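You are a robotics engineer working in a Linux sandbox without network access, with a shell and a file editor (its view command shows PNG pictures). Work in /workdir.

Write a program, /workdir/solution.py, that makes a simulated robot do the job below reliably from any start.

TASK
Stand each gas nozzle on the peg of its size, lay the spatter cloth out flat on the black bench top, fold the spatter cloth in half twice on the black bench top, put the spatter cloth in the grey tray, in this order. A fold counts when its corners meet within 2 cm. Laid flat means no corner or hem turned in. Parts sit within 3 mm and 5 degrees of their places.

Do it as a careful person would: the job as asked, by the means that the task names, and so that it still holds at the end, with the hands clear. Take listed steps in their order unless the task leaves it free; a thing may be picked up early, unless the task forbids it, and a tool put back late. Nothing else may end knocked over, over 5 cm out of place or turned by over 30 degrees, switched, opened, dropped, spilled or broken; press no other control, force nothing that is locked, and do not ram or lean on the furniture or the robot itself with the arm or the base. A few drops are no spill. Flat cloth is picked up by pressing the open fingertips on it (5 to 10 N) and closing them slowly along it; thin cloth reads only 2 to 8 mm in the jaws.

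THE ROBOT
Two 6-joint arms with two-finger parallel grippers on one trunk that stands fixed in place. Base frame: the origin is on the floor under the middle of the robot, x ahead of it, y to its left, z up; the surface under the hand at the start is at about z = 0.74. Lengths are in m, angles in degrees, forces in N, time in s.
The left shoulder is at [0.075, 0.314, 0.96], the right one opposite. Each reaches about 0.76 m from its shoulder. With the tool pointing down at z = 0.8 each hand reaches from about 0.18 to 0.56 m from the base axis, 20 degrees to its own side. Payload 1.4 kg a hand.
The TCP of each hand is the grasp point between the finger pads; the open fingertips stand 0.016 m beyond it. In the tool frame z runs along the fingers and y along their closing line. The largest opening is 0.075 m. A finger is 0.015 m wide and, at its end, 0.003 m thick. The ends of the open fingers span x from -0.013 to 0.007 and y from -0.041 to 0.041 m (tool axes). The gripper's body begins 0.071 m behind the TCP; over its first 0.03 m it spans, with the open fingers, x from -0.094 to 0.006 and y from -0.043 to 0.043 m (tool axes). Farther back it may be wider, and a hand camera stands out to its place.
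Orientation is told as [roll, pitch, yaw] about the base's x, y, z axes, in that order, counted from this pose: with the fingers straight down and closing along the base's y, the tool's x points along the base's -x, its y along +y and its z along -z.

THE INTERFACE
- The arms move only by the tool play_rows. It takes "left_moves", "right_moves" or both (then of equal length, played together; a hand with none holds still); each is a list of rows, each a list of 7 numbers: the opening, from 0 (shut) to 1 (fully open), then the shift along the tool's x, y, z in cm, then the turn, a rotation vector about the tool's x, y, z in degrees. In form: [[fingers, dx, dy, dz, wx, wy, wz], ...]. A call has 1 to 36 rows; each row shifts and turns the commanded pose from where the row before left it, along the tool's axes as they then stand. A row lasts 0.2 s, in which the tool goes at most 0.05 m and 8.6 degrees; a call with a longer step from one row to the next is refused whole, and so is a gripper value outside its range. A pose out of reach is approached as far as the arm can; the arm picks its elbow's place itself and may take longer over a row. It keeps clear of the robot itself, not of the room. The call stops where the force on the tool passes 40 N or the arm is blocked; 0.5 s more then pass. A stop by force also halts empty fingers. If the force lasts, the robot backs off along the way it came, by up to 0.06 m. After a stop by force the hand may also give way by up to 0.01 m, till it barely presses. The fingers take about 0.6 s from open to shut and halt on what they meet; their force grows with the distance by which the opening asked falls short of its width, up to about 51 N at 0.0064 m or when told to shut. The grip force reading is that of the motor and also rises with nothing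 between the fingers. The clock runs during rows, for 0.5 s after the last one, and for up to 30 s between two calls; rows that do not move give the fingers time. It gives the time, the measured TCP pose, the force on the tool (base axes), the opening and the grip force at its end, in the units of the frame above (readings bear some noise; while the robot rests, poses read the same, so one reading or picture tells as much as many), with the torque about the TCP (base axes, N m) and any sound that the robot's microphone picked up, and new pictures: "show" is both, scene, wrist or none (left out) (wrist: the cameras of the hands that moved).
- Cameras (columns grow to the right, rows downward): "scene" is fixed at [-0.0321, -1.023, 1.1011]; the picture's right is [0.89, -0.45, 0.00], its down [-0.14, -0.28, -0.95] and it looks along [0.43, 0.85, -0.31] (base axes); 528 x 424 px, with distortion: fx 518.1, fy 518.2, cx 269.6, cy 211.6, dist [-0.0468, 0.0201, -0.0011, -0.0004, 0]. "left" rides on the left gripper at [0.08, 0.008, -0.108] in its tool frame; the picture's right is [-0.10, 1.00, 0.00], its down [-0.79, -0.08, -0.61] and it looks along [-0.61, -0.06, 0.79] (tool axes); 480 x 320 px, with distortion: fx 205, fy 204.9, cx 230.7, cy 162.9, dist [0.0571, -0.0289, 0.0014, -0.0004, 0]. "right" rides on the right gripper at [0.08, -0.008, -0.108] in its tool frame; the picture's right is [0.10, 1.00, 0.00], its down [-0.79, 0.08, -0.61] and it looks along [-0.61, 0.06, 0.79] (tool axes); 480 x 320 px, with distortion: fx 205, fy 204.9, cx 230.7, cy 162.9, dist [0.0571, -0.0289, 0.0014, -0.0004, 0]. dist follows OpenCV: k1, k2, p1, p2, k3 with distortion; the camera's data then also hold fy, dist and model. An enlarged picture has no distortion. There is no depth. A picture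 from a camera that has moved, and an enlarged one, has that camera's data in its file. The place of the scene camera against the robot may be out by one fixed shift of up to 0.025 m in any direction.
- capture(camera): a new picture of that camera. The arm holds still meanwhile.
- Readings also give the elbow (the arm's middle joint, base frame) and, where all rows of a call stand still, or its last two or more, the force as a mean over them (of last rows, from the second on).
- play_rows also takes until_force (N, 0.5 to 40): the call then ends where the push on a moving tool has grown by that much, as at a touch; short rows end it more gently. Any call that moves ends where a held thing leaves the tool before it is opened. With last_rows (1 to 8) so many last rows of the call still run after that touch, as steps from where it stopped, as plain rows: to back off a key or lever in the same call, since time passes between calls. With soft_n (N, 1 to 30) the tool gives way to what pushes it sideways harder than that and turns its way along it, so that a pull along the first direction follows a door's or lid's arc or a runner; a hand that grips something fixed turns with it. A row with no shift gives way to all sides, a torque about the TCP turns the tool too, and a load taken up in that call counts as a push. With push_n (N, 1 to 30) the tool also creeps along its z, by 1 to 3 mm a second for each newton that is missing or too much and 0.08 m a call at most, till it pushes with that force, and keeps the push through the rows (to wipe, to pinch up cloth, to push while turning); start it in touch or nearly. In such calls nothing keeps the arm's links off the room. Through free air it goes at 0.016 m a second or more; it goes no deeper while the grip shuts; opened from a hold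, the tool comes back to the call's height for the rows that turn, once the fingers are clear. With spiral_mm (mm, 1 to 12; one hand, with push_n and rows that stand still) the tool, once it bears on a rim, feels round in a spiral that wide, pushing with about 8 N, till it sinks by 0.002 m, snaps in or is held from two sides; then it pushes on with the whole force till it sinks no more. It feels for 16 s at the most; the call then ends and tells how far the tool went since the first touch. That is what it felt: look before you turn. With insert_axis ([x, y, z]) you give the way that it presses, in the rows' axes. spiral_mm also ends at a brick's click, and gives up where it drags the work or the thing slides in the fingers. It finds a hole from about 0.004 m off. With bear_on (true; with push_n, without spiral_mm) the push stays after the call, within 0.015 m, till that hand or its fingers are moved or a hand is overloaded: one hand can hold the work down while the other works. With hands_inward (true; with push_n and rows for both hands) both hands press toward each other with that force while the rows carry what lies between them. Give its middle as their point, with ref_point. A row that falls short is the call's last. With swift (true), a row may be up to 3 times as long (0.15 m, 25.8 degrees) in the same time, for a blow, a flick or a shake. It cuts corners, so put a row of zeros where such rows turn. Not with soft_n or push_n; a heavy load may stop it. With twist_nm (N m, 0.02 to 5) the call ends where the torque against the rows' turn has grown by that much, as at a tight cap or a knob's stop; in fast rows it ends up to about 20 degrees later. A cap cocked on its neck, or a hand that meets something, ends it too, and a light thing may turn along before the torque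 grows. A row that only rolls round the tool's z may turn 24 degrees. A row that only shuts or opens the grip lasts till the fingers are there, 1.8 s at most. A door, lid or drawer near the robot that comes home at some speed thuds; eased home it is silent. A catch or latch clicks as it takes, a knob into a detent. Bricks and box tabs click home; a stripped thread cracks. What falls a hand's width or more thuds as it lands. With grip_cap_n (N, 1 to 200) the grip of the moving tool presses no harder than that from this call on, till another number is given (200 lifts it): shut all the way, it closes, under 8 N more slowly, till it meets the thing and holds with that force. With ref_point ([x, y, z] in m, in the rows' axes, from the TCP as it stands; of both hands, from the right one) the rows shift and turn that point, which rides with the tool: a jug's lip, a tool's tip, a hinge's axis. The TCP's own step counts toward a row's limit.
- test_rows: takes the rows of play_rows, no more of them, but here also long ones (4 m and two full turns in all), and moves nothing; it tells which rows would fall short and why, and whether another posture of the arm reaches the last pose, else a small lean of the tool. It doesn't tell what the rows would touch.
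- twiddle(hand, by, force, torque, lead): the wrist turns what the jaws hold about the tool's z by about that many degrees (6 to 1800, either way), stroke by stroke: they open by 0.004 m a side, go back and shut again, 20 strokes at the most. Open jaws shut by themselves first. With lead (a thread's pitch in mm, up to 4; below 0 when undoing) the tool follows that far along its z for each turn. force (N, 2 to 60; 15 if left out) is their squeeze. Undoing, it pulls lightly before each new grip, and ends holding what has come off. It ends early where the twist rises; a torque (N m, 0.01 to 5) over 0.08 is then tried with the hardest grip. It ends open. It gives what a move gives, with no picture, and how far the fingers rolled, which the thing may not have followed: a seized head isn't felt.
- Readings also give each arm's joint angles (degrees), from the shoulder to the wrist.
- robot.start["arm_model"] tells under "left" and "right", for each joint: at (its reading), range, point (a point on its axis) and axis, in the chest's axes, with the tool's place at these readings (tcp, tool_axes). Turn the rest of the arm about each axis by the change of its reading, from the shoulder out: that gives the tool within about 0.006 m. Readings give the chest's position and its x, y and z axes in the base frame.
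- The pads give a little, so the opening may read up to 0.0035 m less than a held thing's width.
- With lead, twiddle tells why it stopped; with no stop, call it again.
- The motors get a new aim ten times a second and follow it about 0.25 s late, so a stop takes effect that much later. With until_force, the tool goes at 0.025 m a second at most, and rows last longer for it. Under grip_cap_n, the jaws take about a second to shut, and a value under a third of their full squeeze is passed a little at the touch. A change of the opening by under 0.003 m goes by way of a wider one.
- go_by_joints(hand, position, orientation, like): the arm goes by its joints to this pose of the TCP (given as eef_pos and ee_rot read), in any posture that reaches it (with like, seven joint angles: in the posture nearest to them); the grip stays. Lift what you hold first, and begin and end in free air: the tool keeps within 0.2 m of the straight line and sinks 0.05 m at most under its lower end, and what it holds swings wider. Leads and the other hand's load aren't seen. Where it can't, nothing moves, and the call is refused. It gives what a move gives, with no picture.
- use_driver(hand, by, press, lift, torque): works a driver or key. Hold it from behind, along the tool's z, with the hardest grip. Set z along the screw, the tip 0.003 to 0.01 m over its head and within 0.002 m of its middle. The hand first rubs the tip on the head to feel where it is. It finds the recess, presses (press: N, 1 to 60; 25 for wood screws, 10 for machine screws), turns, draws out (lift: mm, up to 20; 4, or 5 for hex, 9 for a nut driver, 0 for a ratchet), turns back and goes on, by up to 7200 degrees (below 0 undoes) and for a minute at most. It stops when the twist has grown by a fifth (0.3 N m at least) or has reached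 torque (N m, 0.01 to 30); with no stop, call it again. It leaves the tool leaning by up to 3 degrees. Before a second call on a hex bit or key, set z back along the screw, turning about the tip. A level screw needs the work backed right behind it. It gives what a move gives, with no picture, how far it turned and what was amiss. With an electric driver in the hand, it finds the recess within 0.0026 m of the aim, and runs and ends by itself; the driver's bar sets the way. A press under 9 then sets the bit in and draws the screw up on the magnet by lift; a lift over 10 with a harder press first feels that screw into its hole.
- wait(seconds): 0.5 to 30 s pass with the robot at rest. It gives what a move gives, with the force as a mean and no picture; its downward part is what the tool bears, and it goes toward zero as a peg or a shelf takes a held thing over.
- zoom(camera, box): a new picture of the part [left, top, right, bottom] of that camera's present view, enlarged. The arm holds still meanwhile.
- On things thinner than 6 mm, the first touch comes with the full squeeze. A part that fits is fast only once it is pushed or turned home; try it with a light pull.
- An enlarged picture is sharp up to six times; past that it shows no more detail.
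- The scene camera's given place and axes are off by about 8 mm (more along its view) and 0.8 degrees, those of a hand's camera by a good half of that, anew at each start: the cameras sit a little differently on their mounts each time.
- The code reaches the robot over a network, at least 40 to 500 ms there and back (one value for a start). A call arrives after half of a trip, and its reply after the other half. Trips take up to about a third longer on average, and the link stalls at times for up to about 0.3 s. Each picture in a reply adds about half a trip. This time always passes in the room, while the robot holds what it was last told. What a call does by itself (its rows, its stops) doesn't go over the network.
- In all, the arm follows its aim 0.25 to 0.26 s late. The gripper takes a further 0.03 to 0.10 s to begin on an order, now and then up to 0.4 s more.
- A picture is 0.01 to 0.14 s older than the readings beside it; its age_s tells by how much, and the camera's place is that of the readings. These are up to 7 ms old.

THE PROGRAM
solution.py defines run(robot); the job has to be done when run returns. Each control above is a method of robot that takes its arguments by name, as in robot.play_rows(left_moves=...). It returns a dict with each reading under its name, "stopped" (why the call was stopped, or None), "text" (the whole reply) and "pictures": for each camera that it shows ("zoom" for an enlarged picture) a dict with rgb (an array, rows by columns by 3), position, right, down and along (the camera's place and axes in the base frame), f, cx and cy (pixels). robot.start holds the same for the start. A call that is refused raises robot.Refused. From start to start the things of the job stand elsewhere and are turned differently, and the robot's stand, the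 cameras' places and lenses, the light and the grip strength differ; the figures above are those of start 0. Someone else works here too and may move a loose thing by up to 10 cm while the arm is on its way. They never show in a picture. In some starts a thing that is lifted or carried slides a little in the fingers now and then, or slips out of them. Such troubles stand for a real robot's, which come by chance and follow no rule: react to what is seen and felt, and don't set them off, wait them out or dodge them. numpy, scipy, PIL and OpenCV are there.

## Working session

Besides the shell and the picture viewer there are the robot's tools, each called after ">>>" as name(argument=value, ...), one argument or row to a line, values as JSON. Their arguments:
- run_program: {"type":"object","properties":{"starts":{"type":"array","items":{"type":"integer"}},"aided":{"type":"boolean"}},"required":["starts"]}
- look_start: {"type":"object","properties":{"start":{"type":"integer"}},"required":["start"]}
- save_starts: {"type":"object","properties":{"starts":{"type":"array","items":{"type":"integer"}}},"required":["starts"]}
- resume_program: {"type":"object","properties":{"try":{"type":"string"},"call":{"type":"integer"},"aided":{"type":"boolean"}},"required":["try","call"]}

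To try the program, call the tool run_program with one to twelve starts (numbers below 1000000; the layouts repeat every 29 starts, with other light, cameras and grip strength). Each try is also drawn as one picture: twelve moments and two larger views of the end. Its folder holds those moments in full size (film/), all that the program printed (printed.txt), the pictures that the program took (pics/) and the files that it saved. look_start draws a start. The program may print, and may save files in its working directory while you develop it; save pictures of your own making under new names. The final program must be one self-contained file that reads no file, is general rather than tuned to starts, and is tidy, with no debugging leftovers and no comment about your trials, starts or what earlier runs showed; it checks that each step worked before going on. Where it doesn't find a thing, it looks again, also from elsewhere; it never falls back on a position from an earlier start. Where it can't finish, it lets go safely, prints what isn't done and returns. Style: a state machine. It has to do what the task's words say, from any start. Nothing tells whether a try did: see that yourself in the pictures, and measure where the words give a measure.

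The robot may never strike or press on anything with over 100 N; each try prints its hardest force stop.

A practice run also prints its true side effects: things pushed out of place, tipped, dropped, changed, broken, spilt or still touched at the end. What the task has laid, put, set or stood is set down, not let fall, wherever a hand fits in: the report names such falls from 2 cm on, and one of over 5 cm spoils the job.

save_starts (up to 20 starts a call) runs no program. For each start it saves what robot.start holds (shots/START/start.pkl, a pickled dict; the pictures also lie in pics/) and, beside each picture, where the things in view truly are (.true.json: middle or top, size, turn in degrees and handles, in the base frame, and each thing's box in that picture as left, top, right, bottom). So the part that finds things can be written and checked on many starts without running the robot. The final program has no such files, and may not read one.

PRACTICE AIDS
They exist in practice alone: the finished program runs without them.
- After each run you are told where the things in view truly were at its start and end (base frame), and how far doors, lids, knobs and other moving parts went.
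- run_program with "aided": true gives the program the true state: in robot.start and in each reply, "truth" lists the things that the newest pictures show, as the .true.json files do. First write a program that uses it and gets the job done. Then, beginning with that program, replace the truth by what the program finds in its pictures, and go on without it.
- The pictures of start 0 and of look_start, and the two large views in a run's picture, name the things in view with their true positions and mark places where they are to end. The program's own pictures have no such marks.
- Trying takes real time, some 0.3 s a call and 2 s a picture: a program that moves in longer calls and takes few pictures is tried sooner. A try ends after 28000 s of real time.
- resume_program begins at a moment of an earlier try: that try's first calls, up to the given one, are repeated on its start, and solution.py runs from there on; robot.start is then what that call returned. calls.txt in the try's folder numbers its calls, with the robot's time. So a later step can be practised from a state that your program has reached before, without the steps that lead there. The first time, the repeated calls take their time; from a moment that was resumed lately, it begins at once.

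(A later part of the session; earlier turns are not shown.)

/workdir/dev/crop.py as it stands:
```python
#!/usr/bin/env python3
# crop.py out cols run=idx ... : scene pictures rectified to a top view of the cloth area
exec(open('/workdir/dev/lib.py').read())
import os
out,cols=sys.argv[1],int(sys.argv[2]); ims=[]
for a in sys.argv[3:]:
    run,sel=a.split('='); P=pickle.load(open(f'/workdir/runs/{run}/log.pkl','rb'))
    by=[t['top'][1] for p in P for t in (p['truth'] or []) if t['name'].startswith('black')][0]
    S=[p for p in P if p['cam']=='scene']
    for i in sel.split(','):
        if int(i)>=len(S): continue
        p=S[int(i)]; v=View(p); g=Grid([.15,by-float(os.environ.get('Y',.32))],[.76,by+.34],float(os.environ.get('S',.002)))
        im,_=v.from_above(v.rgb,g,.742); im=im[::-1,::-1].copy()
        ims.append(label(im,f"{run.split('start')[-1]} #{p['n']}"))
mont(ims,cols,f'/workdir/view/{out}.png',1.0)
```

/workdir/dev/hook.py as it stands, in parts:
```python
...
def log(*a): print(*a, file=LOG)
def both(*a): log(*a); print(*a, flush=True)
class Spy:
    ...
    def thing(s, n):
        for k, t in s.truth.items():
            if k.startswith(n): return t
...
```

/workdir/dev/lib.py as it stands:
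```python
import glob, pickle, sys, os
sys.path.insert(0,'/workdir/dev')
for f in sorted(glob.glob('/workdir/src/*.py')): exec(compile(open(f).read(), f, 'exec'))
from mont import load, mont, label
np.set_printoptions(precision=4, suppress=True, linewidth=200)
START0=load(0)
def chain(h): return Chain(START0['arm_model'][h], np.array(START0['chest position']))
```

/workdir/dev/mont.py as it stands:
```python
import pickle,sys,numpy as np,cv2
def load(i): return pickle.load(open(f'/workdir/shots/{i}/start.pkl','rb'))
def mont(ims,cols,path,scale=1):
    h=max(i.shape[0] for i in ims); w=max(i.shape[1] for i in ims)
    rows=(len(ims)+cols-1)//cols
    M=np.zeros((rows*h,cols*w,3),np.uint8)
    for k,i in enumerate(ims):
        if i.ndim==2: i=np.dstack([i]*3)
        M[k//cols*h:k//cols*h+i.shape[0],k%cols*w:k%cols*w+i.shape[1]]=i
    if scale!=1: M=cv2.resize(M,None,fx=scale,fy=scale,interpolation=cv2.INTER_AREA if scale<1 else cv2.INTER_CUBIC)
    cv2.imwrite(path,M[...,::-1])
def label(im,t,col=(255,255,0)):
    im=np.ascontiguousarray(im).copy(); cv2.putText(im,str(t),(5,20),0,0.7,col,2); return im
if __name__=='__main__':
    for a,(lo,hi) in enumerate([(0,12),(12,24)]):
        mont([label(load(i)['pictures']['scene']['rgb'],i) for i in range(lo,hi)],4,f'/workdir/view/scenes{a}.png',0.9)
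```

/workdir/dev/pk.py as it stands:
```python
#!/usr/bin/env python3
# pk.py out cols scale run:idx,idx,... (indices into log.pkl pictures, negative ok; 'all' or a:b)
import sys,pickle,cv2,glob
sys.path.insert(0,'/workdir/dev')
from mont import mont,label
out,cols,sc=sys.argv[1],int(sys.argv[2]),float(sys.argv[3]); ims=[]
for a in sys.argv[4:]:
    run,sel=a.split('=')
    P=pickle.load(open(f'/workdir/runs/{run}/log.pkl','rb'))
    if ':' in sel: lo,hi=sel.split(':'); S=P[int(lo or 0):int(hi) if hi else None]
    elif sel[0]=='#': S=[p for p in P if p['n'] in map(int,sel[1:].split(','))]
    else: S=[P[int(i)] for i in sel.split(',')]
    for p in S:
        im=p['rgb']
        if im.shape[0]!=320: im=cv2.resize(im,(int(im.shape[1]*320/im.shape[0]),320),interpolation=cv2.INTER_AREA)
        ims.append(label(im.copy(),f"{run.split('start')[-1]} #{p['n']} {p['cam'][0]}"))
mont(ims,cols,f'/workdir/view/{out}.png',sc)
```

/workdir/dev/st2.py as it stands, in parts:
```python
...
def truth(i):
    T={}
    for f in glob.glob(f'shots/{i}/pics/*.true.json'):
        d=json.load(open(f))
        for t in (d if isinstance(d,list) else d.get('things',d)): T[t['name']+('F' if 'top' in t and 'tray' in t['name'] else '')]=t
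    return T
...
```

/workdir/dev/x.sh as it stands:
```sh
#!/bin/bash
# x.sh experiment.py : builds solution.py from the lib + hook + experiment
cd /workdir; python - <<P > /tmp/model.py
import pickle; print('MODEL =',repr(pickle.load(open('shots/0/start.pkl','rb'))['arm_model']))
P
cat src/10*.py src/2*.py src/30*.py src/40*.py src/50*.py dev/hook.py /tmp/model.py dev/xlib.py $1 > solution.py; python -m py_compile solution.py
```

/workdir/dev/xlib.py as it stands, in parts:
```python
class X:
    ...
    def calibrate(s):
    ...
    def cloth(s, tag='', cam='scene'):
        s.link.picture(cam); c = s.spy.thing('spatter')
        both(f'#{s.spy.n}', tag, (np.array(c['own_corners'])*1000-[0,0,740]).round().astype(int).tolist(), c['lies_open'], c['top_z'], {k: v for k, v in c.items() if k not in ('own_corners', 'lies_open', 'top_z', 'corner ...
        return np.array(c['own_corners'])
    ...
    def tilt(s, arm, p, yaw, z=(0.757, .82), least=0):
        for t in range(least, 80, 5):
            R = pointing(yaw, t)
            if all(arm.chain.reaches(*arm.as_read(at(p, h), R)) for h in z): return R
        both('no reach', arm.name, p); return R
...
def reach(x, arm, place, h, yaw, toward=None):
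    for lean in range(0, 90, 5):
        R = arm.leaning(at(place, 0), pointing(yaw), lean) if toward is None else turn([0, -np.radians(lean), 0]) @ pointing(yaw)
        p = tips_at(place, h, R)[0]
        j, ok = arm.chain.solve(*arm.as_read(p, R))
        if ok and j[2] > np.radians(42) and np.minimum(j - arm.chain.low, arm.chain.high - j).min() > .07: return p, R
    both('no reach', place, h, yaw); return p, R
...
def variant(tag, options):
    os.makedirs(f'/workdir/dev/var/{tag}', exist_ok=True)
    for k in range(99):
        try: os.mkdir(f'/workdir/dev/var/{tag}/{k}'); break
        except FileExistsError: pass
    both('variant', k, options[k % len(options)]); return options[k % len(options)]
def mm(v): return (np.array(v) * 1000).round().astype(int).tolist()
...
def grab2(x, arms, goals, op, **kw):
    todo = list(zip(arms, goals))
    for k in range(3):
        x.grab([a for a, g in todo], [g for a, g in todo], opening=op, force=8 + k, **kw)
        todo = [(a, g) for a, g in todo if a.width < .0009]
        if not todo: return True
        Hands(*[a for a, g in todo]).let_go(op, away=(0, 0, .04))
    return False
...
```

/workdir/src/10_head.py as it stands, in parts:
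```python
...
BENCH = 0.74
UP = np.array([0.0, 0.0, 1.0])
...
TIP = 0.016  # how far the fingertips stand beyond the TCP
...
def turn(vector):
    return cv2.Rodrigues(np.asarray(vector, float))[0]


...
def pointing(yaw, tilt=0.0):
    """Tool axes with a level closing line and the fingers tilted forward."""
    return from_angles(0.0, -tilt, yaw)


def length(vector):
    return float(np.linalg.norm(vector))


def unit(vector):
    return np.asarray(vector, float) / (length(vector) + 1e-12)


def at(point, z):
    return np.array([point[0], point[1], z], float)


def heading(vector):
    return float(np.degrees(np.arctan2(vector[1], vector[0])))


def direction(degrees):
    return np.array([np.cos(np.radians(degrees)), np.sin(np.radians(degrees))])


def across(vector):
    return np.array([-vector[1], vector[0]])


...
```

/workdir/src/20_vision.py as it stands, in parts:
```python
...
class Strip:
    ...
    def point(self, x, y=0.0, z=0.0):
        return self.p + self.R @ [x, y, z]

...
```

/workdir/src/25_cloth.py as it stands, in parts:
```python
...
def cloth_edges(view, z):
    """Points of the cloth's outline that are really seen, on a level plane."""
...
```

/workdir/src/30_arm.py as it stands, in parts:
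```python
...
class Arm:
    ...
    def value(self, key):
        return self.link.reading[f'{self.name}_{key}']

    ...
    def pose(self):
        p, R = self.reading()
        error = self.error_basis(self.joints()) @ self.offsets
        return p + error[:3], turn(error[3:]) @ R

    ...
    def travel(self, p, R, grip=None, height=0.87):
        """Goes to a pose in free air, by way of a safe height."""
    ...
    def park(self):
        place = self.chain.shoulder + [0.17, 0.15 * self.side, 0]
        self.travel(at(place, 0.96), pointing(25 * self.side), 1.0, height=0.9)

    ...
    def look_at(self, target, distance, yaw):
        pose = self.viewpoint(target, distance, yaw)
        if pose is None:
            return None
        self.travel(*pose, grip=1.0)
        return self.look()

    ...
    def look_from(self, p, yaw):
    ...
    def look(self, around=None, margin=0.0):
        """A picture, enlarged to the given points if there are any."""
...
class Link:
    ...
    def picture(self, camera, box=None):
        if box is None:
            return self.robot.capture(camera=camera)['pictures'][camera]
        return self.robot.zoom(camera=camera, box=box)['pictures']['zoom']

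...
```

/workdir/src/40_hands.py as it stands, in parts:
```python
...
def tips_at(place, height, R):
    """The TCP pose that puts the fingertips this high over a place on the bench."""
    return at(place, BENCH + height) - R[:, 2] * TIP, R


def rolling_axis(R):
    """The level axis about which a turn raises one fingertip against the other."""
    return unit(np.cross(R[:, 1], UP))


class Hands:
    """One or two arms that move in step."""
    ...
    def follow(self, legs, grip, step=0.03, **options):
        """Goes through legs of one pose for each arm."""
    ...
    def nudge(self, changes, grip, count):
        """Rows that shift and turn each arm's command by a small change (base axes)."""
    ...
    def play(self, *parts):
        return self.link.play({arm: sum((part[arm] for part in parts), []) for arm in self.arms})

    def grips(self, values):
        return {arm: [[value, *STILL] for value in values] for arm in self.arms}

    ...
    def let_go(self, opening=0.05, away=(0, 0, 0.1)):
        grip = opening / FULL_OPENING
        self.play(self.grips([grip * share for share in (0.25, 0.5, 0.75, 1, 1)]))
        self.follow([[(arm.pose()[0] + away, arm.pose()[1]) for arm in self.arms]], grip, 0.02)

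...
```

View /workdir/view/b.png

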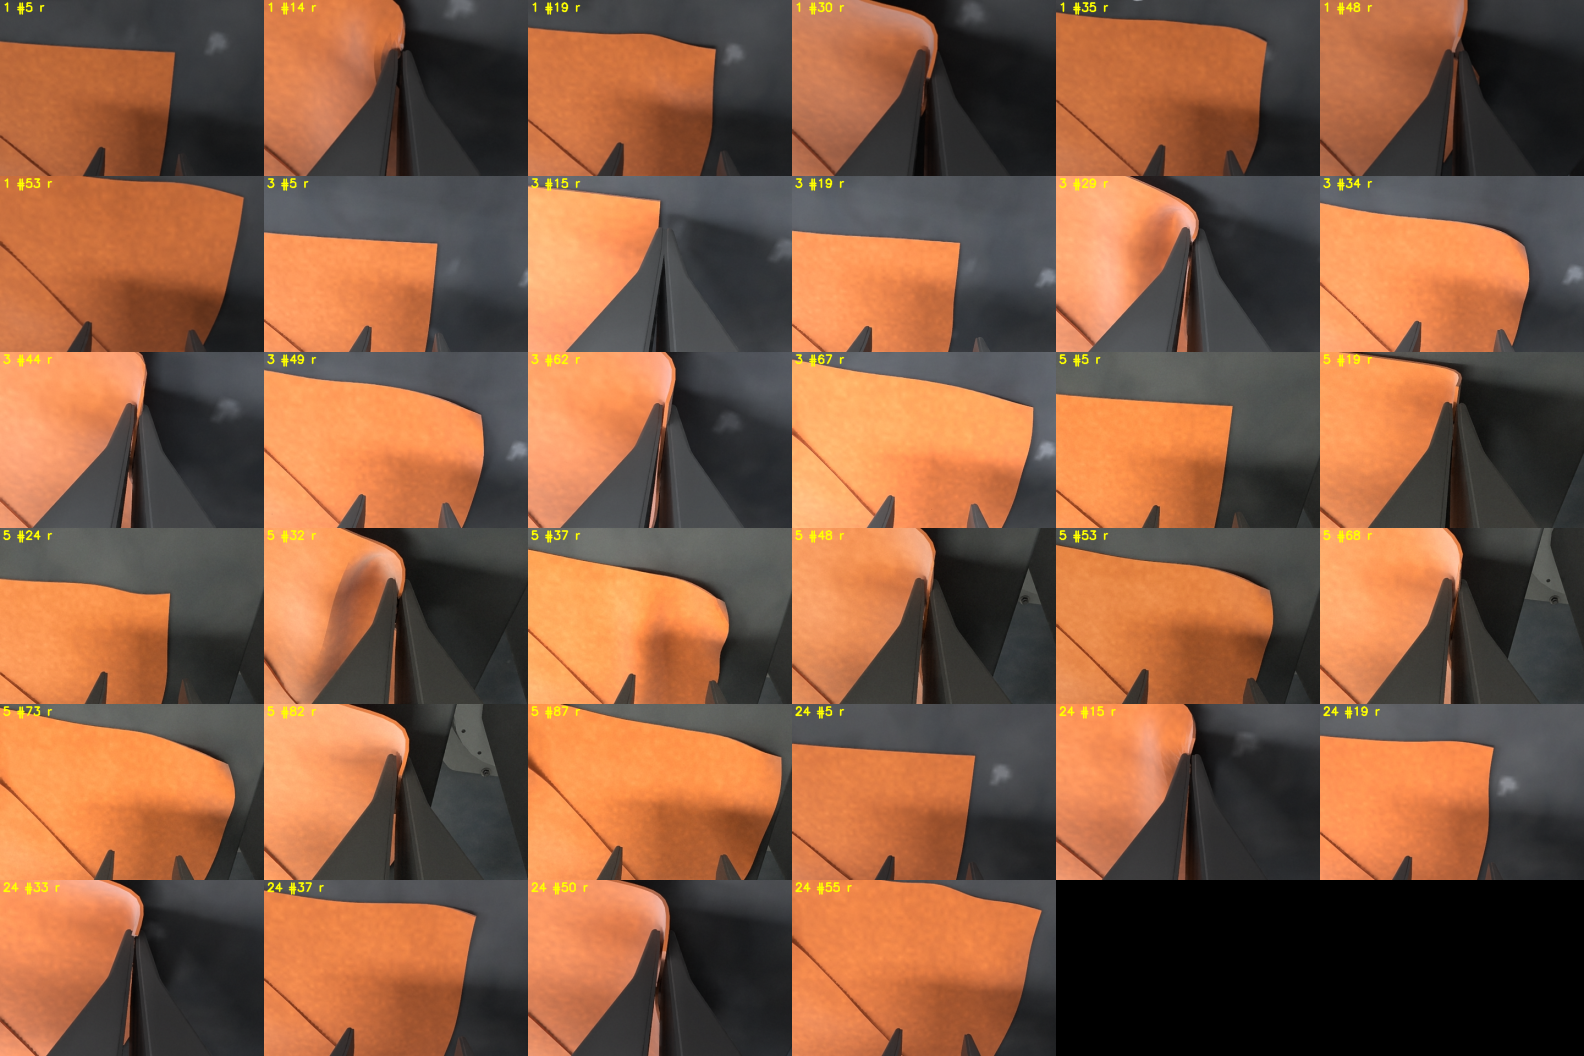

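```bash
cd /workdir
cat >> dev/xlib.py <<'E'
def drag(x, places, vector, force=2):
    arms = (x.L, x.R); H = Hands(*arms); Rs = [pointing(-90), pointing(90)]
    for h, step in ((.08, .04), (.025, .02), (.012, .01)): H.follow([[tips_at(p, h, R) for p, R in zip(places, Rs)]], 0, step)
    x.link.play(H.grips([0] * 4), push_n=force)
    n = int(length(vector) / .012) + 1
    st = x.link.play(H.nudge([np.r_[vector, 0, 0, 0, 0]] * 2, 0, n), push_n=force)
    both('drag', st, [a.value('ft_force') for a in arms])
    H.follow([[(a.pose()[0] + UP * .08, a.pose()[1]) for a in arms]], 0, .02)
def edge_goal(arm, p, inward, yaw, op, d, step=.0015, x=None):
    """p on the hem"""
    place = p + inward * (d - op / 2)
    Q = x.tilt(arm, place, yaw)
    return place, turn(rolling_axis(Q) * step / op * np.sign(Q[:2, 1] @ inward)) @ Q
def fold2(x, c, op, d, end, hend, apex, share=.5):
    arm = x.R; H = Hands(arm); x.L.park()
    off = np.array([-.008, -.004])
    ey = unit(c[0] + c[3] - c[1] - c[2]); ex = -across(ey)
    start = (c[1] + c[2]) / 2 - ex * .18 * share + off; goal = (c[0] + c[3]) / 2 - ex * .18 * share + off
    arm.travel(*tips_at(start, .06, pointing(heading(ex))), op / .075)
    v = arm.look(np.array([at(start, BENCH)]), .05); E = cloth_edges(v, BENCH + .003)
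    E = E[np.abs((E - start) @ ex) < .01]; start = start + ey * np.median((E - start) @ ey)
    if not grab2(x, [arm], [edge_goal(arm, start, ey, heading(ex), op, d, .003, x)], op): return
    x.cloth('gripped'); arm.look(np.array([arm.pose()[0]]), .05)
    t0 = (arm.pose()[0] + arm.pose()[1][:, 2] * TIP)[:2]; t1 = goal - ey * end
    legs = [[reach(x, arm, t0 + (t1 - t0) * s, h, heading(ex))] for s, h in ((.02, .02), (.25, .55 * apex), (.5, apex), (.6, .9 * apex), (.8, .45 * apex + .5 * hend), (1, hend))]
    H.follow(legs[:3], 0, .02); x.cloth('apex'); arm.look()
    H.follow(legs[3:], 0, .015); x.cloth('held'); arm.look()
    H.let_go(.03, away=(0, 0, .12)); arm.look(); arm.park()
    c = x.cloth('f2')[:, :2]; both('gaps', mm(c - c.mean(0)))
    return c
E
cat > dev/x13.py <<'E'
def go(x):
    x.calibrate()
    c = x.cloth('start')[:, :2]
    ey = unit(c[3] - c[2]); ex = -across(ey)
    places = [c[3] - ey * .04 - ex * .155, c[2] + ey * .045 - ex * .155]
    drag(x, places, np.array([.305 - (places[0][0] + places[1][0]) / 2, .01]))
    x.L.park(); x.R.park()
    c = x.cloth('dragged')[:, :2]
    fold2(x, c, .04, .03, .04, .02, .18)
E
dev/x.sh dev/x13.py
```

```text
(no output)
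```

>>> resume_program(
  try="029_start5",
  call=90,
  aided=true,
)

```text
start 5: the program ran to its end; ended at 207 s after 36 calls; force stops 0; side effects: none; picture: runs/031_start5/film.png
truly, at the start (base frame, m): ten millimetre gas nozzle middle [0.416, 0.41, 0.756], turned 133.0 degrees; thirteen millimetre gas nozzle middle [0.365, 0.492, 0.758], turned -154.0 degrees; sixteen millimetre gas nozzle middle [0.306, 0.417, 0.759], turned -116.0 degrees; nineteen millimetre gas nozzle middle [0.567, 0.499, 0.761], turned -131.0 degrees; twenty-two millimetre gas nozzle middle [0.473, 0.343, 0.762], turned -62.0 degrees; twenty-five millimetre gas nozzle middle [0.604, 0.345, 0.763], turned -87.0 degrees; spatter cloth middle [0.462, -0.047, 0.745], its own corners [[0.424, -0.073, 0.744], [0.306, -0.252, 0.741], [0.343, -0.124, 0.742], [0.654, 0.153, 0.765]], 52% lying open; black bench top top [0.6, -0.03, 0.74], turned -90.0 degrees; grey tray top [0.469, -0.455, 0.744], turned -95.0 degrees; wide bush middle [0.445, 0.79, 0.757], turned -90.0 degrees; corner boss middle [0.5, 0.79, 0.757], turned -90.0 degrees
truly, at the end (base frame, m): ten millimetre gas nozzle middle [0.416, 0.41, 0.756], turned 133.0 degrees; sixteen millimetre gas nozzle middle [0.306, 0.417, 0.759], turned -116.0 degrees; nineteen millimetre gas nozzle middle [0.567, 0.499, 0.761], turned -131.0 degrees; twenty-two millimetre gas nozzle middle [0.473, 0.343, 0.762], turned -62.0 degrees; twenty-five millimetre gas nozzle middle [0.604, 0.345, 0.763], turned -87.0 degrees; spatter cloth middle [0.375, 0.082, 0.746], its own corners [[0.433, 0.199, 0.741], [0.423, 0.196, 0.745], [0.448, 0.189, 0.743], [0.457, 0.19, 0.741]], 28% lying open; black bench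 top top [0.6, -0.03, 0.74], turned -90.0 degrees; grey tray top [0.469, -0.455, 0.744], turned -95.0 degrees; grey tray middle [0.469, -0.455, 0.757], turned -95.0 degrees; wide bush middle [0.445, 0.79, 0.757], turned -90.0 degrees
#3 start [[589, 198, 8], [624, -232, 10], [640, -247, 1], [610, 191, 1]] 0.54 0.758 {}
drag None [[2.7, -0.3, 4.8], [2.1, 0.2, 4.1]]
#12 dragged [[430, 211, 1], [471, -223, 7], [490, -236, 1], [454, 201, 1]] 0.55 0.758 {}
pinch right 0.0057 2 tip [-0. -1. -1.] roll 4.1 6.5 moved [-4. -0.  6.]
#24 gripped [[433, 197, 1], [461, -241, 14], [481, -249, 6], [456, 188, 1]] 0.53 0.761 {}
#27 apex [[433, 197, 1], [432, -22, 186], [454, -11, 179], [456, 188, 1]] 0.34 0.934 {}
#30 held [[433, 200, 1], [414, 184, 27], [443, 183, 35], [457, 190, 1]] 0.28 0.786 {}
#36 f2 [[433, 199, 1], [423, 196, 5], [448, 189, 3], [457, 190, 1]] 0.28 0.782 {}
gaps [[-7, 6], [-17, 3], [8, -5], [17, -4]]
real 400
```

```bash
cd /workdir; sed -n '86,92p' runs/029_start5/calls.txt; wc -l runs/029_start5/calls.txt
```

```text
86 146.9 s play_rows
87 148.2 s play_rows
88 148.2 s zoom
89 148.3 s zoom
90 148.4 s capture
91 151.6 s play_rows
92 152.7 s play_rows
117 runs/029_start5/calls.txt
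```

```bash
cd /workdir; python dev/pk.py b 5 0.68 031_start5=4,6,8,10,11; S=.0018 python dev/crop.py a 4 031_start5=1,3,4,5; python - <<P
import cv2,numpy as np
a,b=cv2.imread('view/a.png'),cv2.imread('view/b.png'); w=max(a.shape[1],b.shape[1])
pad=lambda i:np.pad(i,((0,0),(0,w-i.shape[1]),(0,0)))
cv2.imwrite('view/a.png',np.vstack([pad(a),pad(b)]))
P
cat > dev/ab.py <<P
import cv2,numpy as np
a,b=cv2.imread('/workdir/view/a.png'),cv2.imread('/workdir/view/b.png'); w=max(a.shape[1],b.shape[1])
pad=lambda i:np.pad(i,((0,0),(0,w-i.shape[1]),(0,0)))
cv2.imwrite('/workdir/view/a.png',np.vstack([pad(a),pad(b)]))
P
```

```text
(no output)
```

View /workdir/view/a.png

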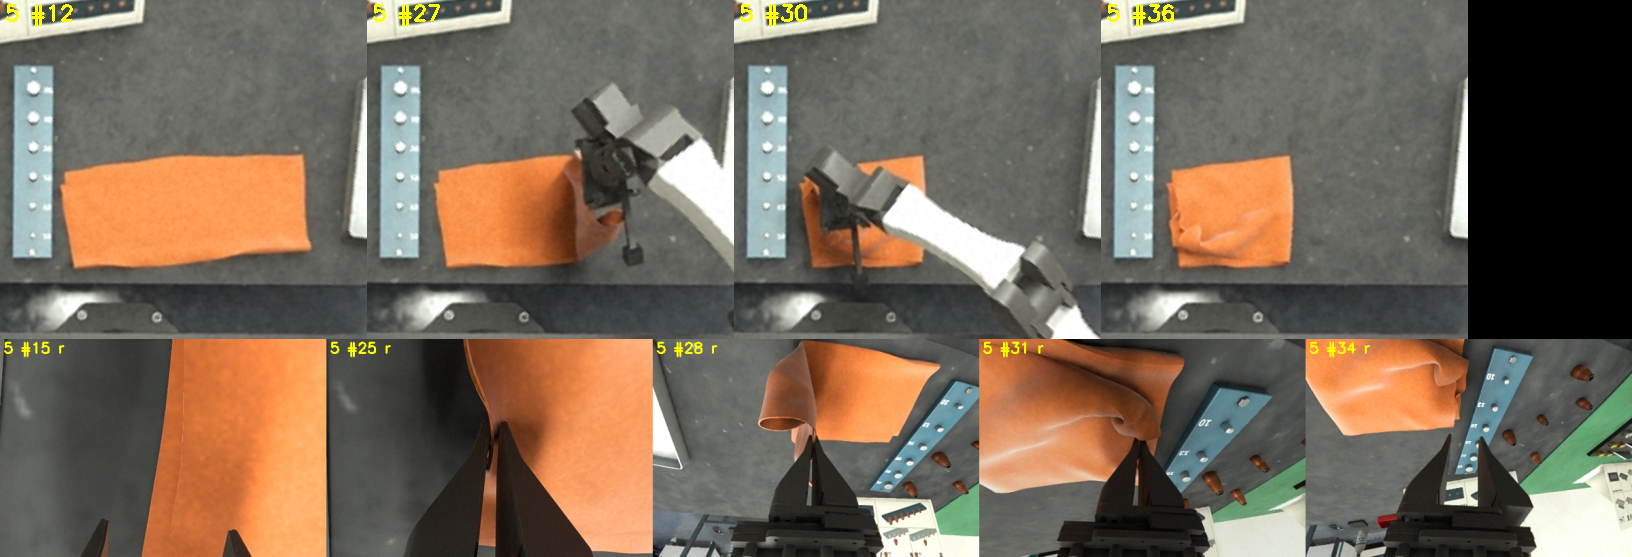

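```bash
cd /workdir; cat >> dev/xlib.py <<'E'
def to_tray(x, c, op, d, mode, share=.5):
    arm = x.R; H = Hands(arm); off = np.array([-.008, -.004])
    x.link.picture('scene'); T = x.spy.truth['grey tray']; mid = np.array(T['centre'][:2]) + off; u = direction(T['yaw'])
    ey = np.array([0, 1.]); ex = -across(ey)
    start = c.mean(0) - ey * .215 - ex * .17 * share + off
    arm.travel(*tips_at(start, .07, pointing(0)), op / .075)
    v = arm.look(np.array([at(start, BENCH)]), .06); E = cloth_edges(v, BENCH + .005)
    E = E[np.abs((E - start) @ ex) < .01]; start = start + ey * np.median((E - start) @ ey)
    if not grab2(x, [arm], [edge_goal(arm, start, ey, 0, op, d, .006, x)], op, top=.004): return
    x.cloth('gripped'); arm.look(np.array([arm.pose()[0]]), .05)
    t0 = (arm.pose()[0] + arm.pose()[1][:, 2] * TIP)[:2]; yaw = heading(u) + 90
    mid = mid - across(u) * .17 * (share - .5)
    if mode == 'hang':
        legs = [(t0 + ey * .01, .03, 0), (t0 + ey * .15, .2, 0), (t0 + ey * .15, .27, 0), (mid - u * .095, .27, yaw), (mid - u * .09, .215, yaw), (mid + u * .01, .11, yaw), (mid + u * .09, .02, yaw)]
    else:
        legs = [(t0, .03, 0), (mid - u * .24, .06, yaw), (mid - u * .15, .08, yaw), (mid + u * .03, .08, yaw), (mid + u * .095, .05, yaw), (mid + u * .095, .02, yaw)]
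    legs = [[reach(x, arm, *leg)] for leg in legs]
    H.follow(legs[:4], 0, .025); x.cloth('over'); arm.look()
    H.follow(legs[4:], 0, .015); x.cloth('held'); arm.look()
    H.let_go(.03, away=(0, 0, .16)); arm.look(); arm.park()
    c = x.cloth('tray')[:, :2]; both('gaps', mm(c - c.mean(0)))
    return c
E
cat > dev/x13.py <<'E'
def go(x):
    x.calibrate()
    V = variant('x13d', [(.7, 'hang'), (.62, 'low')])
    c = x.cloth('start')[:, :2]
    ey = unit(c[3] - c[2]); ex = -across(ey)
    places = [c[3] - ey * .04 - ex * .155, c[2] + ey * .045 - ex * .155]
    drag(x, places, np.array([.305 - (places[0][0] + places[1][0]) / 2, .01]))
    x.L.park(); x.R.park()
    c = x.cloth('dragged')[:, :2]
    c = fold2(x, c, .04, .03, .04, .025, .18, V[0])
    to_tray(x, c, .05, .035, V[1])
E
dev/x.sh dev/x13.py
```

```text
(no output)
```

>>> resume_program(
  try="029_start5",
  call=90,
  aided=true,
)

```text
start 5: the program ran to its end; ended at 244 s after 67 calls; force stops 0; side effects: none; picture: runs/032_start5/film.png
truly, at the start (base frame, m): ten millimetre gas nozzle middle [0.416, 0.41, 0.756], turned 133.0 degrees; thirteen millimetre gas nozzle middle [0.365, 0.492, 0.758], turned -154.0 degrees; sixteen millimetre gas nozzle middle [0.306, 0.417, 0.759], turned -116.0 degrees; nineteen millimetre gas nozzle middle [0.567, 0.499, 0.761], turned -131.0 degrees; twenty-two millimetre gas nozzle middle [0.473, 0.343, 0.762], turned -62.0 degrees; twenty-five millimetre gas nozzle middle [0.604, 0.345, 0.763], turned -87.0 degrees; spatter cloth middle [0.462, -0.047, 0.745], its own corners [[0.424, -0.073, 0.744], [0.306, -0.252, 0.741], [0.343, -0.124, 0.742], [0.654, 0.153, 0.765]], 52% lying open; black bench top top [0.6, -0.03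, 0.74], turned -90.0 degrees; grey tray top [0.469, -0.455, 0.744], turned -95.0 degrees; wide bush middle [0.445, 0.79, 0.757], turned -90.0 degrees; corner boss middle [0.5, 0.79, 0.757], turned -90.0 degrees
truly, at the end (base frame, m): ten millimetre gas nozzle middle [0.416, 0.41, 0.756], turned 133.0 degrees; sixteen millimetre gas nozzle middle [0.306, 0.417, 0.759], turned -116.0 degrees; nineteen millimetre gas nozzle middle [0.567, 0.499, 0.761], turned -131.0 degrees; twenty-two millimetre gas nozzle middle [0.473, 0.343, 0.762], turned -62.0 degrees; twenty-five millimetre gas nozzle middle [0.604, 0.345, 0.763], turned -87.0 degrees; spatter cloth middle [0.495, -0.476, 0.763], its own corners [[0.513, -0.427, 0.745], [0.517, -0.396, 0.745], [0.583, -0.359, 0.745], [0.459, -0.484, 0.745]], 20% lying open; black bench top top [0.6, -0.03, 0.74], turned -90.0 degrees; grey tray top [0.469, -0.455, 0.744], turned -95.0 degrees; grey tray middle [0.469, -0.455, 0.757], turned -95.0 degrees; wide bush middle [0.445, 0.79, 0.757], turned -90.0 degrees
variant 0 (0.7, 'hang')
#3 start [[589, 198, 8], [624, -232, 10], [640, -247, 1], [610, 191, 1]] 0.54 0.758 {}
drag None [[2.3, -0.5, 5.5], [3.5, 0.4, 5.6]]
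#12 dragged [[429, 211, 2], [471, -224, 5], [493, -237, 1], [456, 201, 1]] 0.56 0.758 {}
pinch right 0.0019 6 tip [-1. -0. -1.] roll 2.6 8.1 moved [-1.  0.  2.]
#28 gripped [[429, 199, 2], [461, -240, 3], [489, -248, 1], [456, 189, 1]] 0.55 0.758 {}
#31 apex [[429, 199, 2], [338, -53, 113], [378, -52, 12], [456, 189, 1]] 0.35 0.93 {}
#34 held [[429, 199, 2], [325, 93, 5], [376, -7, 13], [456, 189, 1]] 0.29 0.784 {}
#40 f2 [[429, 199, 2], [325, 89, 5], [376, -7, 12], [456, 189, 1]] 0.29 0.777 {}
gaps [[33, 82], [-71, -29], [-20, -125], [60, 72]]
pinch right 0.0042 5 tip [-1. -2. -1.] roll 2.4 7.1 moved [ 4. 10. 16.]
#55 gripped [[423, 195, 2], [320, 75, 6], [377, -13, 12], [450, 185, 1]] 0.27 0.775 {}
#58 over [[483, -406, 50], [496, -388, 61], [575, -336, 64], [473, -421, 53]] 0.11 1.04 {}
#61 held [[513, -426, 5], [517, -397, 5], [583, -359, 5], [459, -485, 5]] 0.18 0.806 {}
#67 tray [[513, -427, 5], [517, -396, 5], [583, -359, 5], [459, -484, 5]] 0.2 0.803 {}
gaps [[-5, -11], [-1, 20], [65, 57], [-59, -68]]
real 387
```

>>> resume_program(
  try="029_start5",
  call=90,
  aided=true,
)

```text
start 5: the program ran to its end; ended at 242 s after 65 calls; force stops 0; side effects: none; picture: runs/033_start5/film.png
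truly, at the start (base frame, m): ten millimetre gas nozzle middle [0.416, 0.41, 0.756], turned 133.0 degrees; thirteen millimetre gas nozzle middle [0.365, 0.492, 0.758], turned -154.0 degrees; sixteen millimetre gas nozzle middle [0.306, 0.417, 0.759], turned -116.0 degrees; nineteen millimetre gas nozzle middle [0.567, 0.499, 0.761], turned -131.0 degrees; twenty-two millimetre gas nozzle middle [0.473, 0.343, 0.762], turned -62.0 degrees; twenty-five millimetre gas nozzle middle [0.604, 0.345, 0.763], turned -87.0 degrees; spatter cloth middle [0.462, -0.047, 0.745], its own corners [[0.424, -0.073, 0.744], [0.306, -0.252, 0.741], [0.343, -0.124, 0.742], [0.654, 0.153, 0.765]], 52% lying open; black bench top top [0.6, -0.03, 0.74], turned -90.0 degrees; grey tray top [0.469, -0.455, 0.744], turned -95.0 degrees; wide bush middle [0.445, 0.79, 0.757], turned -90.0 degrees; corner boss middle [0.5, 0.79, 0.757], turned -90.0 degrees
truly, at the end (base frame, m): ten millimetre gas nozzle middle [0.416, 0.41, 0.756], turned 133.0 degrees; sixteen millimetre gas nozzle middle [0.306, 0.417, 0.759], turned -116.0 degrees; nineteen millimetre gas nozzle middle [0.567, 0.499, 0.761], turned -131.0 degrees; twenty-two millimetre gas nozzle middle [0.473, 0.343, 0.762], turned -62.0 degrees; twenty-five millimetre gas nozzle middle [0.604, 0.345, 0.763], turned -87.0 degrees; spatter cloth middle [0.507, -0.464, 0.749], its own corners [[0.551, -0.342, 0.747], [0.552, -0.348, 0.749], [0.587, -0.352, 0.745], [0.582, -0.344, 0.745]], 28% lying open; black bench top top [0.6, -0.03, 0.74], turned -90.0 degrees; grey tray top [0.469, -0.455, 0.744], turned -95.0 degrees; grey tray middle [0.469, -0.455, 0.757], turned -95.0 degrees; wide bush middle [0.445, 0.79, 0.757],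 turned -90.0 degrees
variant 1 (0.62, 'low')
#3 start [[589, 198, 8], [624, -232, 10], [640, -247, 1], [610, 191, 1]] 0.54 0.758 {}
drag None [[2.5, -0.5, 4.3], [3.6, 0.8, 6.0]]
#12 dragged [[429, 210, 2], [471, -224, 6], [490, -237, 1], [454, 201, 1]] 0.55 0.758 {}
pinch right 0.0061 4 tip [ 1.  0. -1.] roll 2.9 7.7 moved [-2.  1.  6.]
#26 gripped [[432, 195, 2], [456, -242, 6], [481, -252, 1], [456, 185, 1]] 0.54 0.763 {}
#29 apex [[432, 195, 2], [374, -88, 119], [322, -75, 84], [456, 185, 1]] 0.35 0.929 {}
#32 held [[433, 197, 1], [391, 98, 35], [335, 63, 13], [457, 187, 1]] 0.27 0.79 {}
#39 f2 [[433, 197, 1], [391, 103, 36], [335, 65, 10], [457, 187, 1]] 0.27 0.791 {}
gaps [[29, 59], [-13, -35], [-69, -73], [53, 49]]
pinch right 0.0042 3 tip [-2. -3. -0.] roll 3.4 7.0 moved [ 0. -0.  2.]
#52 gripped [[425, 191, 1], [385, 102, 40], [327, 66, 5], [449, 182, 1]] 0.27 0.797 {}
#55 over [[559, -330, 48], [556, -330, 51], [509, -387, 9], [589, -334, 43]] 0.22 0.839 {}
#58 held [[551, -342, 7], [552, -348, 9], [496, -408, 10], [582, -344, 5]] 0.26 0.793 {}
#65 tray [[551, -342, 7], [552, -348, 9], [587, -352, 5], [582, -344, 5]] 0.28 0.795 {}
gaps [[-17, 4], [-16, -2], [19, -6], [14, 2]]
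real 314
```

```bash
cd /workdir; python dev/pk.py b 6 0.57 032_start5=8,11,15,17,19,20 033_start5=8,11,15,17,19,20; Y=.6 S=.0023 python dev/crop.py a 4 032_start5=5,8,9,10 033_start5=5,8,9,10; python dev/ab.py
```

```text
(no output)
```

View /workdir/view/a.png

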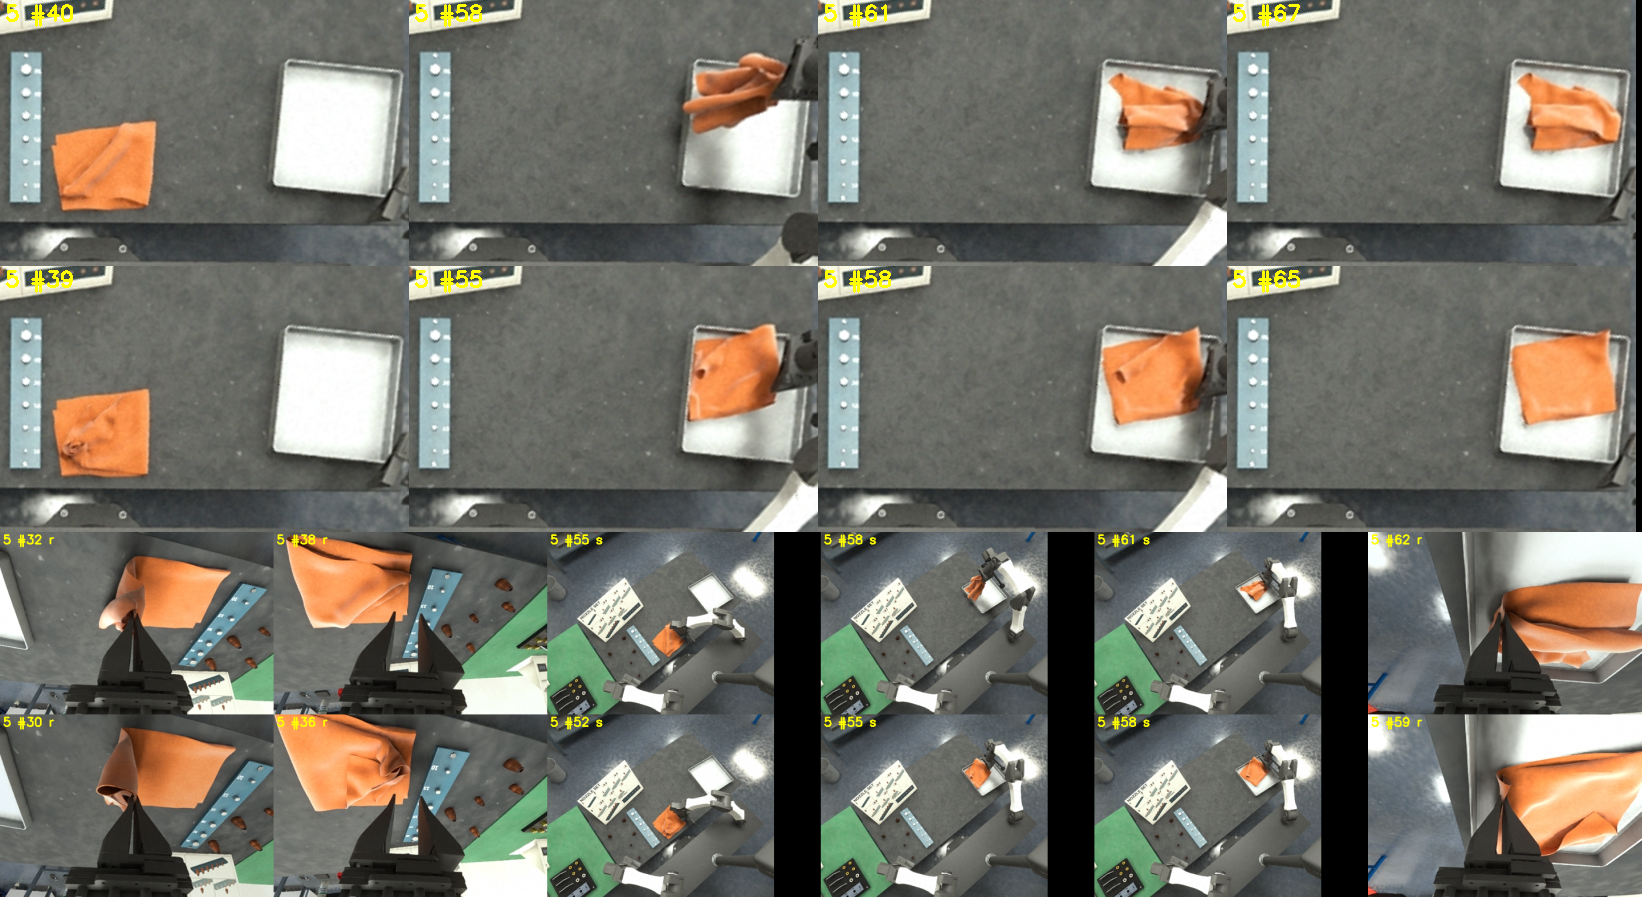

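```bash
cd /workdir
cat > dev/x15.py <<'E'
def go(x):
    L, R = x.L, x.R; H = Hands(L, R)
    for s in (1, -1):
        H.follow([[tips_at([.35, .25], .15, pointing(-45 * s)), tips_at([.35, -.25], .15, pointing(45 * s))], [tips_at([.35, .2], .15, pointing(-90 * s, 20 * s)), tips_at([.35, -.2], .15, pointing(90 * s, 20 * s))]], .5, .045)
        first = True
        for xx, y0 in ((.24, 0), (.28, 0), (.24, -.2), (.28, -.2), (.24, .08), (.45, 0), (.45, -.2)):
            out = []
            for t in (10, 15, 20, 25, 30, 35):
                goals = [tips_at([xx, y0 + .07], .002, pointing(-90 * s, t * s)), tips_at([xx, y0 - .07], .002, pointing(90 * s, t * s))]
                rows = {f'{a.name}_moves': [[float(v) for v in r] for r in a.rows([(*g, .5)], counts=[8])] for a, g in zip((L, R), goals)}
                r = x.spy.test_rows(**rows); log(r['text'])
                txt = r['text']
                out.append('ok' if 'short' not in txt or 'none' in txt.lower()[:40] else txt[:0] + ('L' if 'left' in txt else '') + ('R' if 'right' in txt else ''))
                if first: both(txt[:400]); first = False
            both(s, xx, y0, out)
        H.follow([[tips_at([.35, .25], .15, pointing(0)), tips_at([.35, -.25], .15, pointing(0))]], .5, .045)
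E
dev/x.sh dev/x15.py
```

```text
(no output)
```

>>> run_program(
  starts=[1],
  aided=true,
)

```text
start 1: the program ran to its end; ended at 48 s after 90 calls; force stops 0; side effects: none; picture: runs/034_start1/film.png
truly, at the start (base frame, m): ten millimetre gas nozzle middle [0.388, 0.447, 0.756], turned -37.0 degrees; thirteen millimetre gas nozzle middle [0.467, 0.362, 0.758], turned -84.0 degrees; sixteen millimetre gas nozzle middle [0.412, 0.398, 0.759], turned -49.0 degrees; nineteen millimetre gas nozzle middle [0.491, 0.42, 0.761], turned -2.0 degrees; twenty-two millimetre gas nozzle middle [0.573, 0.395, 0.762], turned 152.0 degrees; twenty-five millimetre gas nozzle middle [0.499, 0.472, 0.763], turned 113.0 degrees; spatter cloth middle [0.43, 0.041, 0.745], its own corners [[0.397, 0.009, 0.744], [0.306, -0.185, 0.741], [0.324, -0.053, 0.742], [0.591, 0.266, 0.765]], 51% lying open; black bench top top [0.55, 0.02, 0.74], turned -90.0 degrees; grey tray top [0.436, -0.385, 0.744], turned -109.0 degrees
truly, at the end (base frame, m): ten millimetre gas nozzle middle [0.388, 0.447, 0.756], turned -37.0 degrees; sixteen millimetre gas nozzle middle [0.412, 0.398, 0.759], turned -49.0 degrees; nineteen millimetre gas nozzle middle [0.491, 0.42, 0.761], turned -2.0 degrees; twenty-two millimetre gas nozzle middle [0.573, 0.395, 0.762], turned 152.0 degrees; twenty-five millimetre gas nozzle middle [0.499, 0.472, 0.763], turned 113.0 degrees; spatter cloth middle [0.43, 0.041, 0.745], its own corners [[0.397, 0.009, 0.744], [0.306, -0.185, 0.741], [0.324, -0.053, 0.742], [0.591, 0.266, 0.765]], 51% lying open; black bench top top [0.55, 0.02, 0.74], turned -90.0 degrees; grey tray top [0.436, -0.385, 0.744], turned -109.0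 degrees; grey tray middle [0.436, -0.385, 0.757], turned -109.0 degrees; nozzle leaflet middle [0.73, 0.261, 0.873], turned -90.0 degrees
left hand would fall short: row 7, 8 (row 7: the arm would meet the other arm; short by 0.013 m and 1.0 degrees; another posture of the arm reaches the last pose)
right hand would fall short: row 7, 8 (row 7: the arm would meet the other arm; short by 0.009 m and 0.0 degrees; another posture of the arm reaches the last pose)
1 0.24 0 ['LR', 'LR', 'ok', 'ok', 'ok', 'ok']
1 0.28 0 ['ok', 'LR', 'ok', 'ok', 'ok', 'ok']
1 0.24 -0.2 ['L', 'ok', 'ok', 'ok', 'ok', 'ok']
1 0.28 -0.2 ['L', 'ok', 'ok', 'ok', 'ok', 'ok']
1 0.24 0.08 ['LR', 'L', 'ok', 'ok', 'ok', 'ok']
1 0.45 0 ['LR', 'ok', 'ok', 'ok', 'ok', 'ok']
1 0.45 -0.2 ['L', 'L', 'L', 'ok', 'ok', 'ok']
left hand would fall short: row 6, 7, 8 (row 6: joint 6 at its end (1 is at the shoulder); short by 0.008 m and 0.0 degrees; no clear posture reaches the last pose from here; it does with the tool turned by [-21.0, 21.0, -4.0] degrees about the base axes)
right hand would fall short: row 6, 7, 8 (row 6: joint 6 at its end (1 is at the shoulder); short by 0.008 m and 0.0 degrees; no clear posture r
-1 0.24 0 ['LR', 'LR', 'LR', 'LR', 'LR', 'LR']
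-1 0.28 0 ['LR', 'LR', 'LR', 'LR', 'ok', 'ok']
-1 0.24 -0.2 ['L', 'L', 'L', 'L', 'L', 'L']
-1 0.28 -0.2 ['L', 'L', 'L', 'L', 'L', 'L']
-1 0.24 0.08 ['R', 'R', 'R', 'R', 'R', 'R']
-1 0.45 0 ['ok', 'ok', 'ok', 'ok', 'ok', 'ok']
-1 0.45 -0.2 ['L', 'L', 'L', 'L', 'L', 'L']
real 75
```

```bash
cd /workdir
cat > dev/x16.py <<'E'
def go(x):
    x.calibrate(); L, R = x.L, x.R; H = Hands(L, R); S = x.strip
    L.park(); R.park(); mid = S.p[1] - .273
    for xx, t in ((.26, -8), (.40, 0)):
        H.follow([[(np.array([xx, mid + .17 * a.side, 1.06]), pointing(0, t)) for a in (L, R)]], 0, .045)
        L.look(); R.look()
    c = np.array(x.spy.thing('spatter')['own_corners']); R.park()
    u = unit(c[3] - c[0])[:2]; v = across(u)
    for yaw, dist in ((heading(-v), .3), (heading(-v), .19), (heading(u), .22), (heading(-u) + 180 - 130, .22)):
        if L.look_at(c[0], dist, yaw) is not None: L.look(c[:1], .08)
    R.look_from([.30, mid - .42, 1.05], 0); R.look_from([.36, mid - .30, 1.03], -80); R.park()
    for xx in (-.1, .1): L.look_at(S.point(xx, .17), .33, 0)
    for k, t in list(x.spy.truth.items()):
        if 'gas nozzle' in k: both(k[:12], mm(np.array(t['centre']) - S.p)); L.look(np.array([t['centre']]), .04)
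    both('strip', S.pose, x.spy.thing('black')['top'])
E
dev/x.sh dev/x16.py
```

```text
(no output)
```

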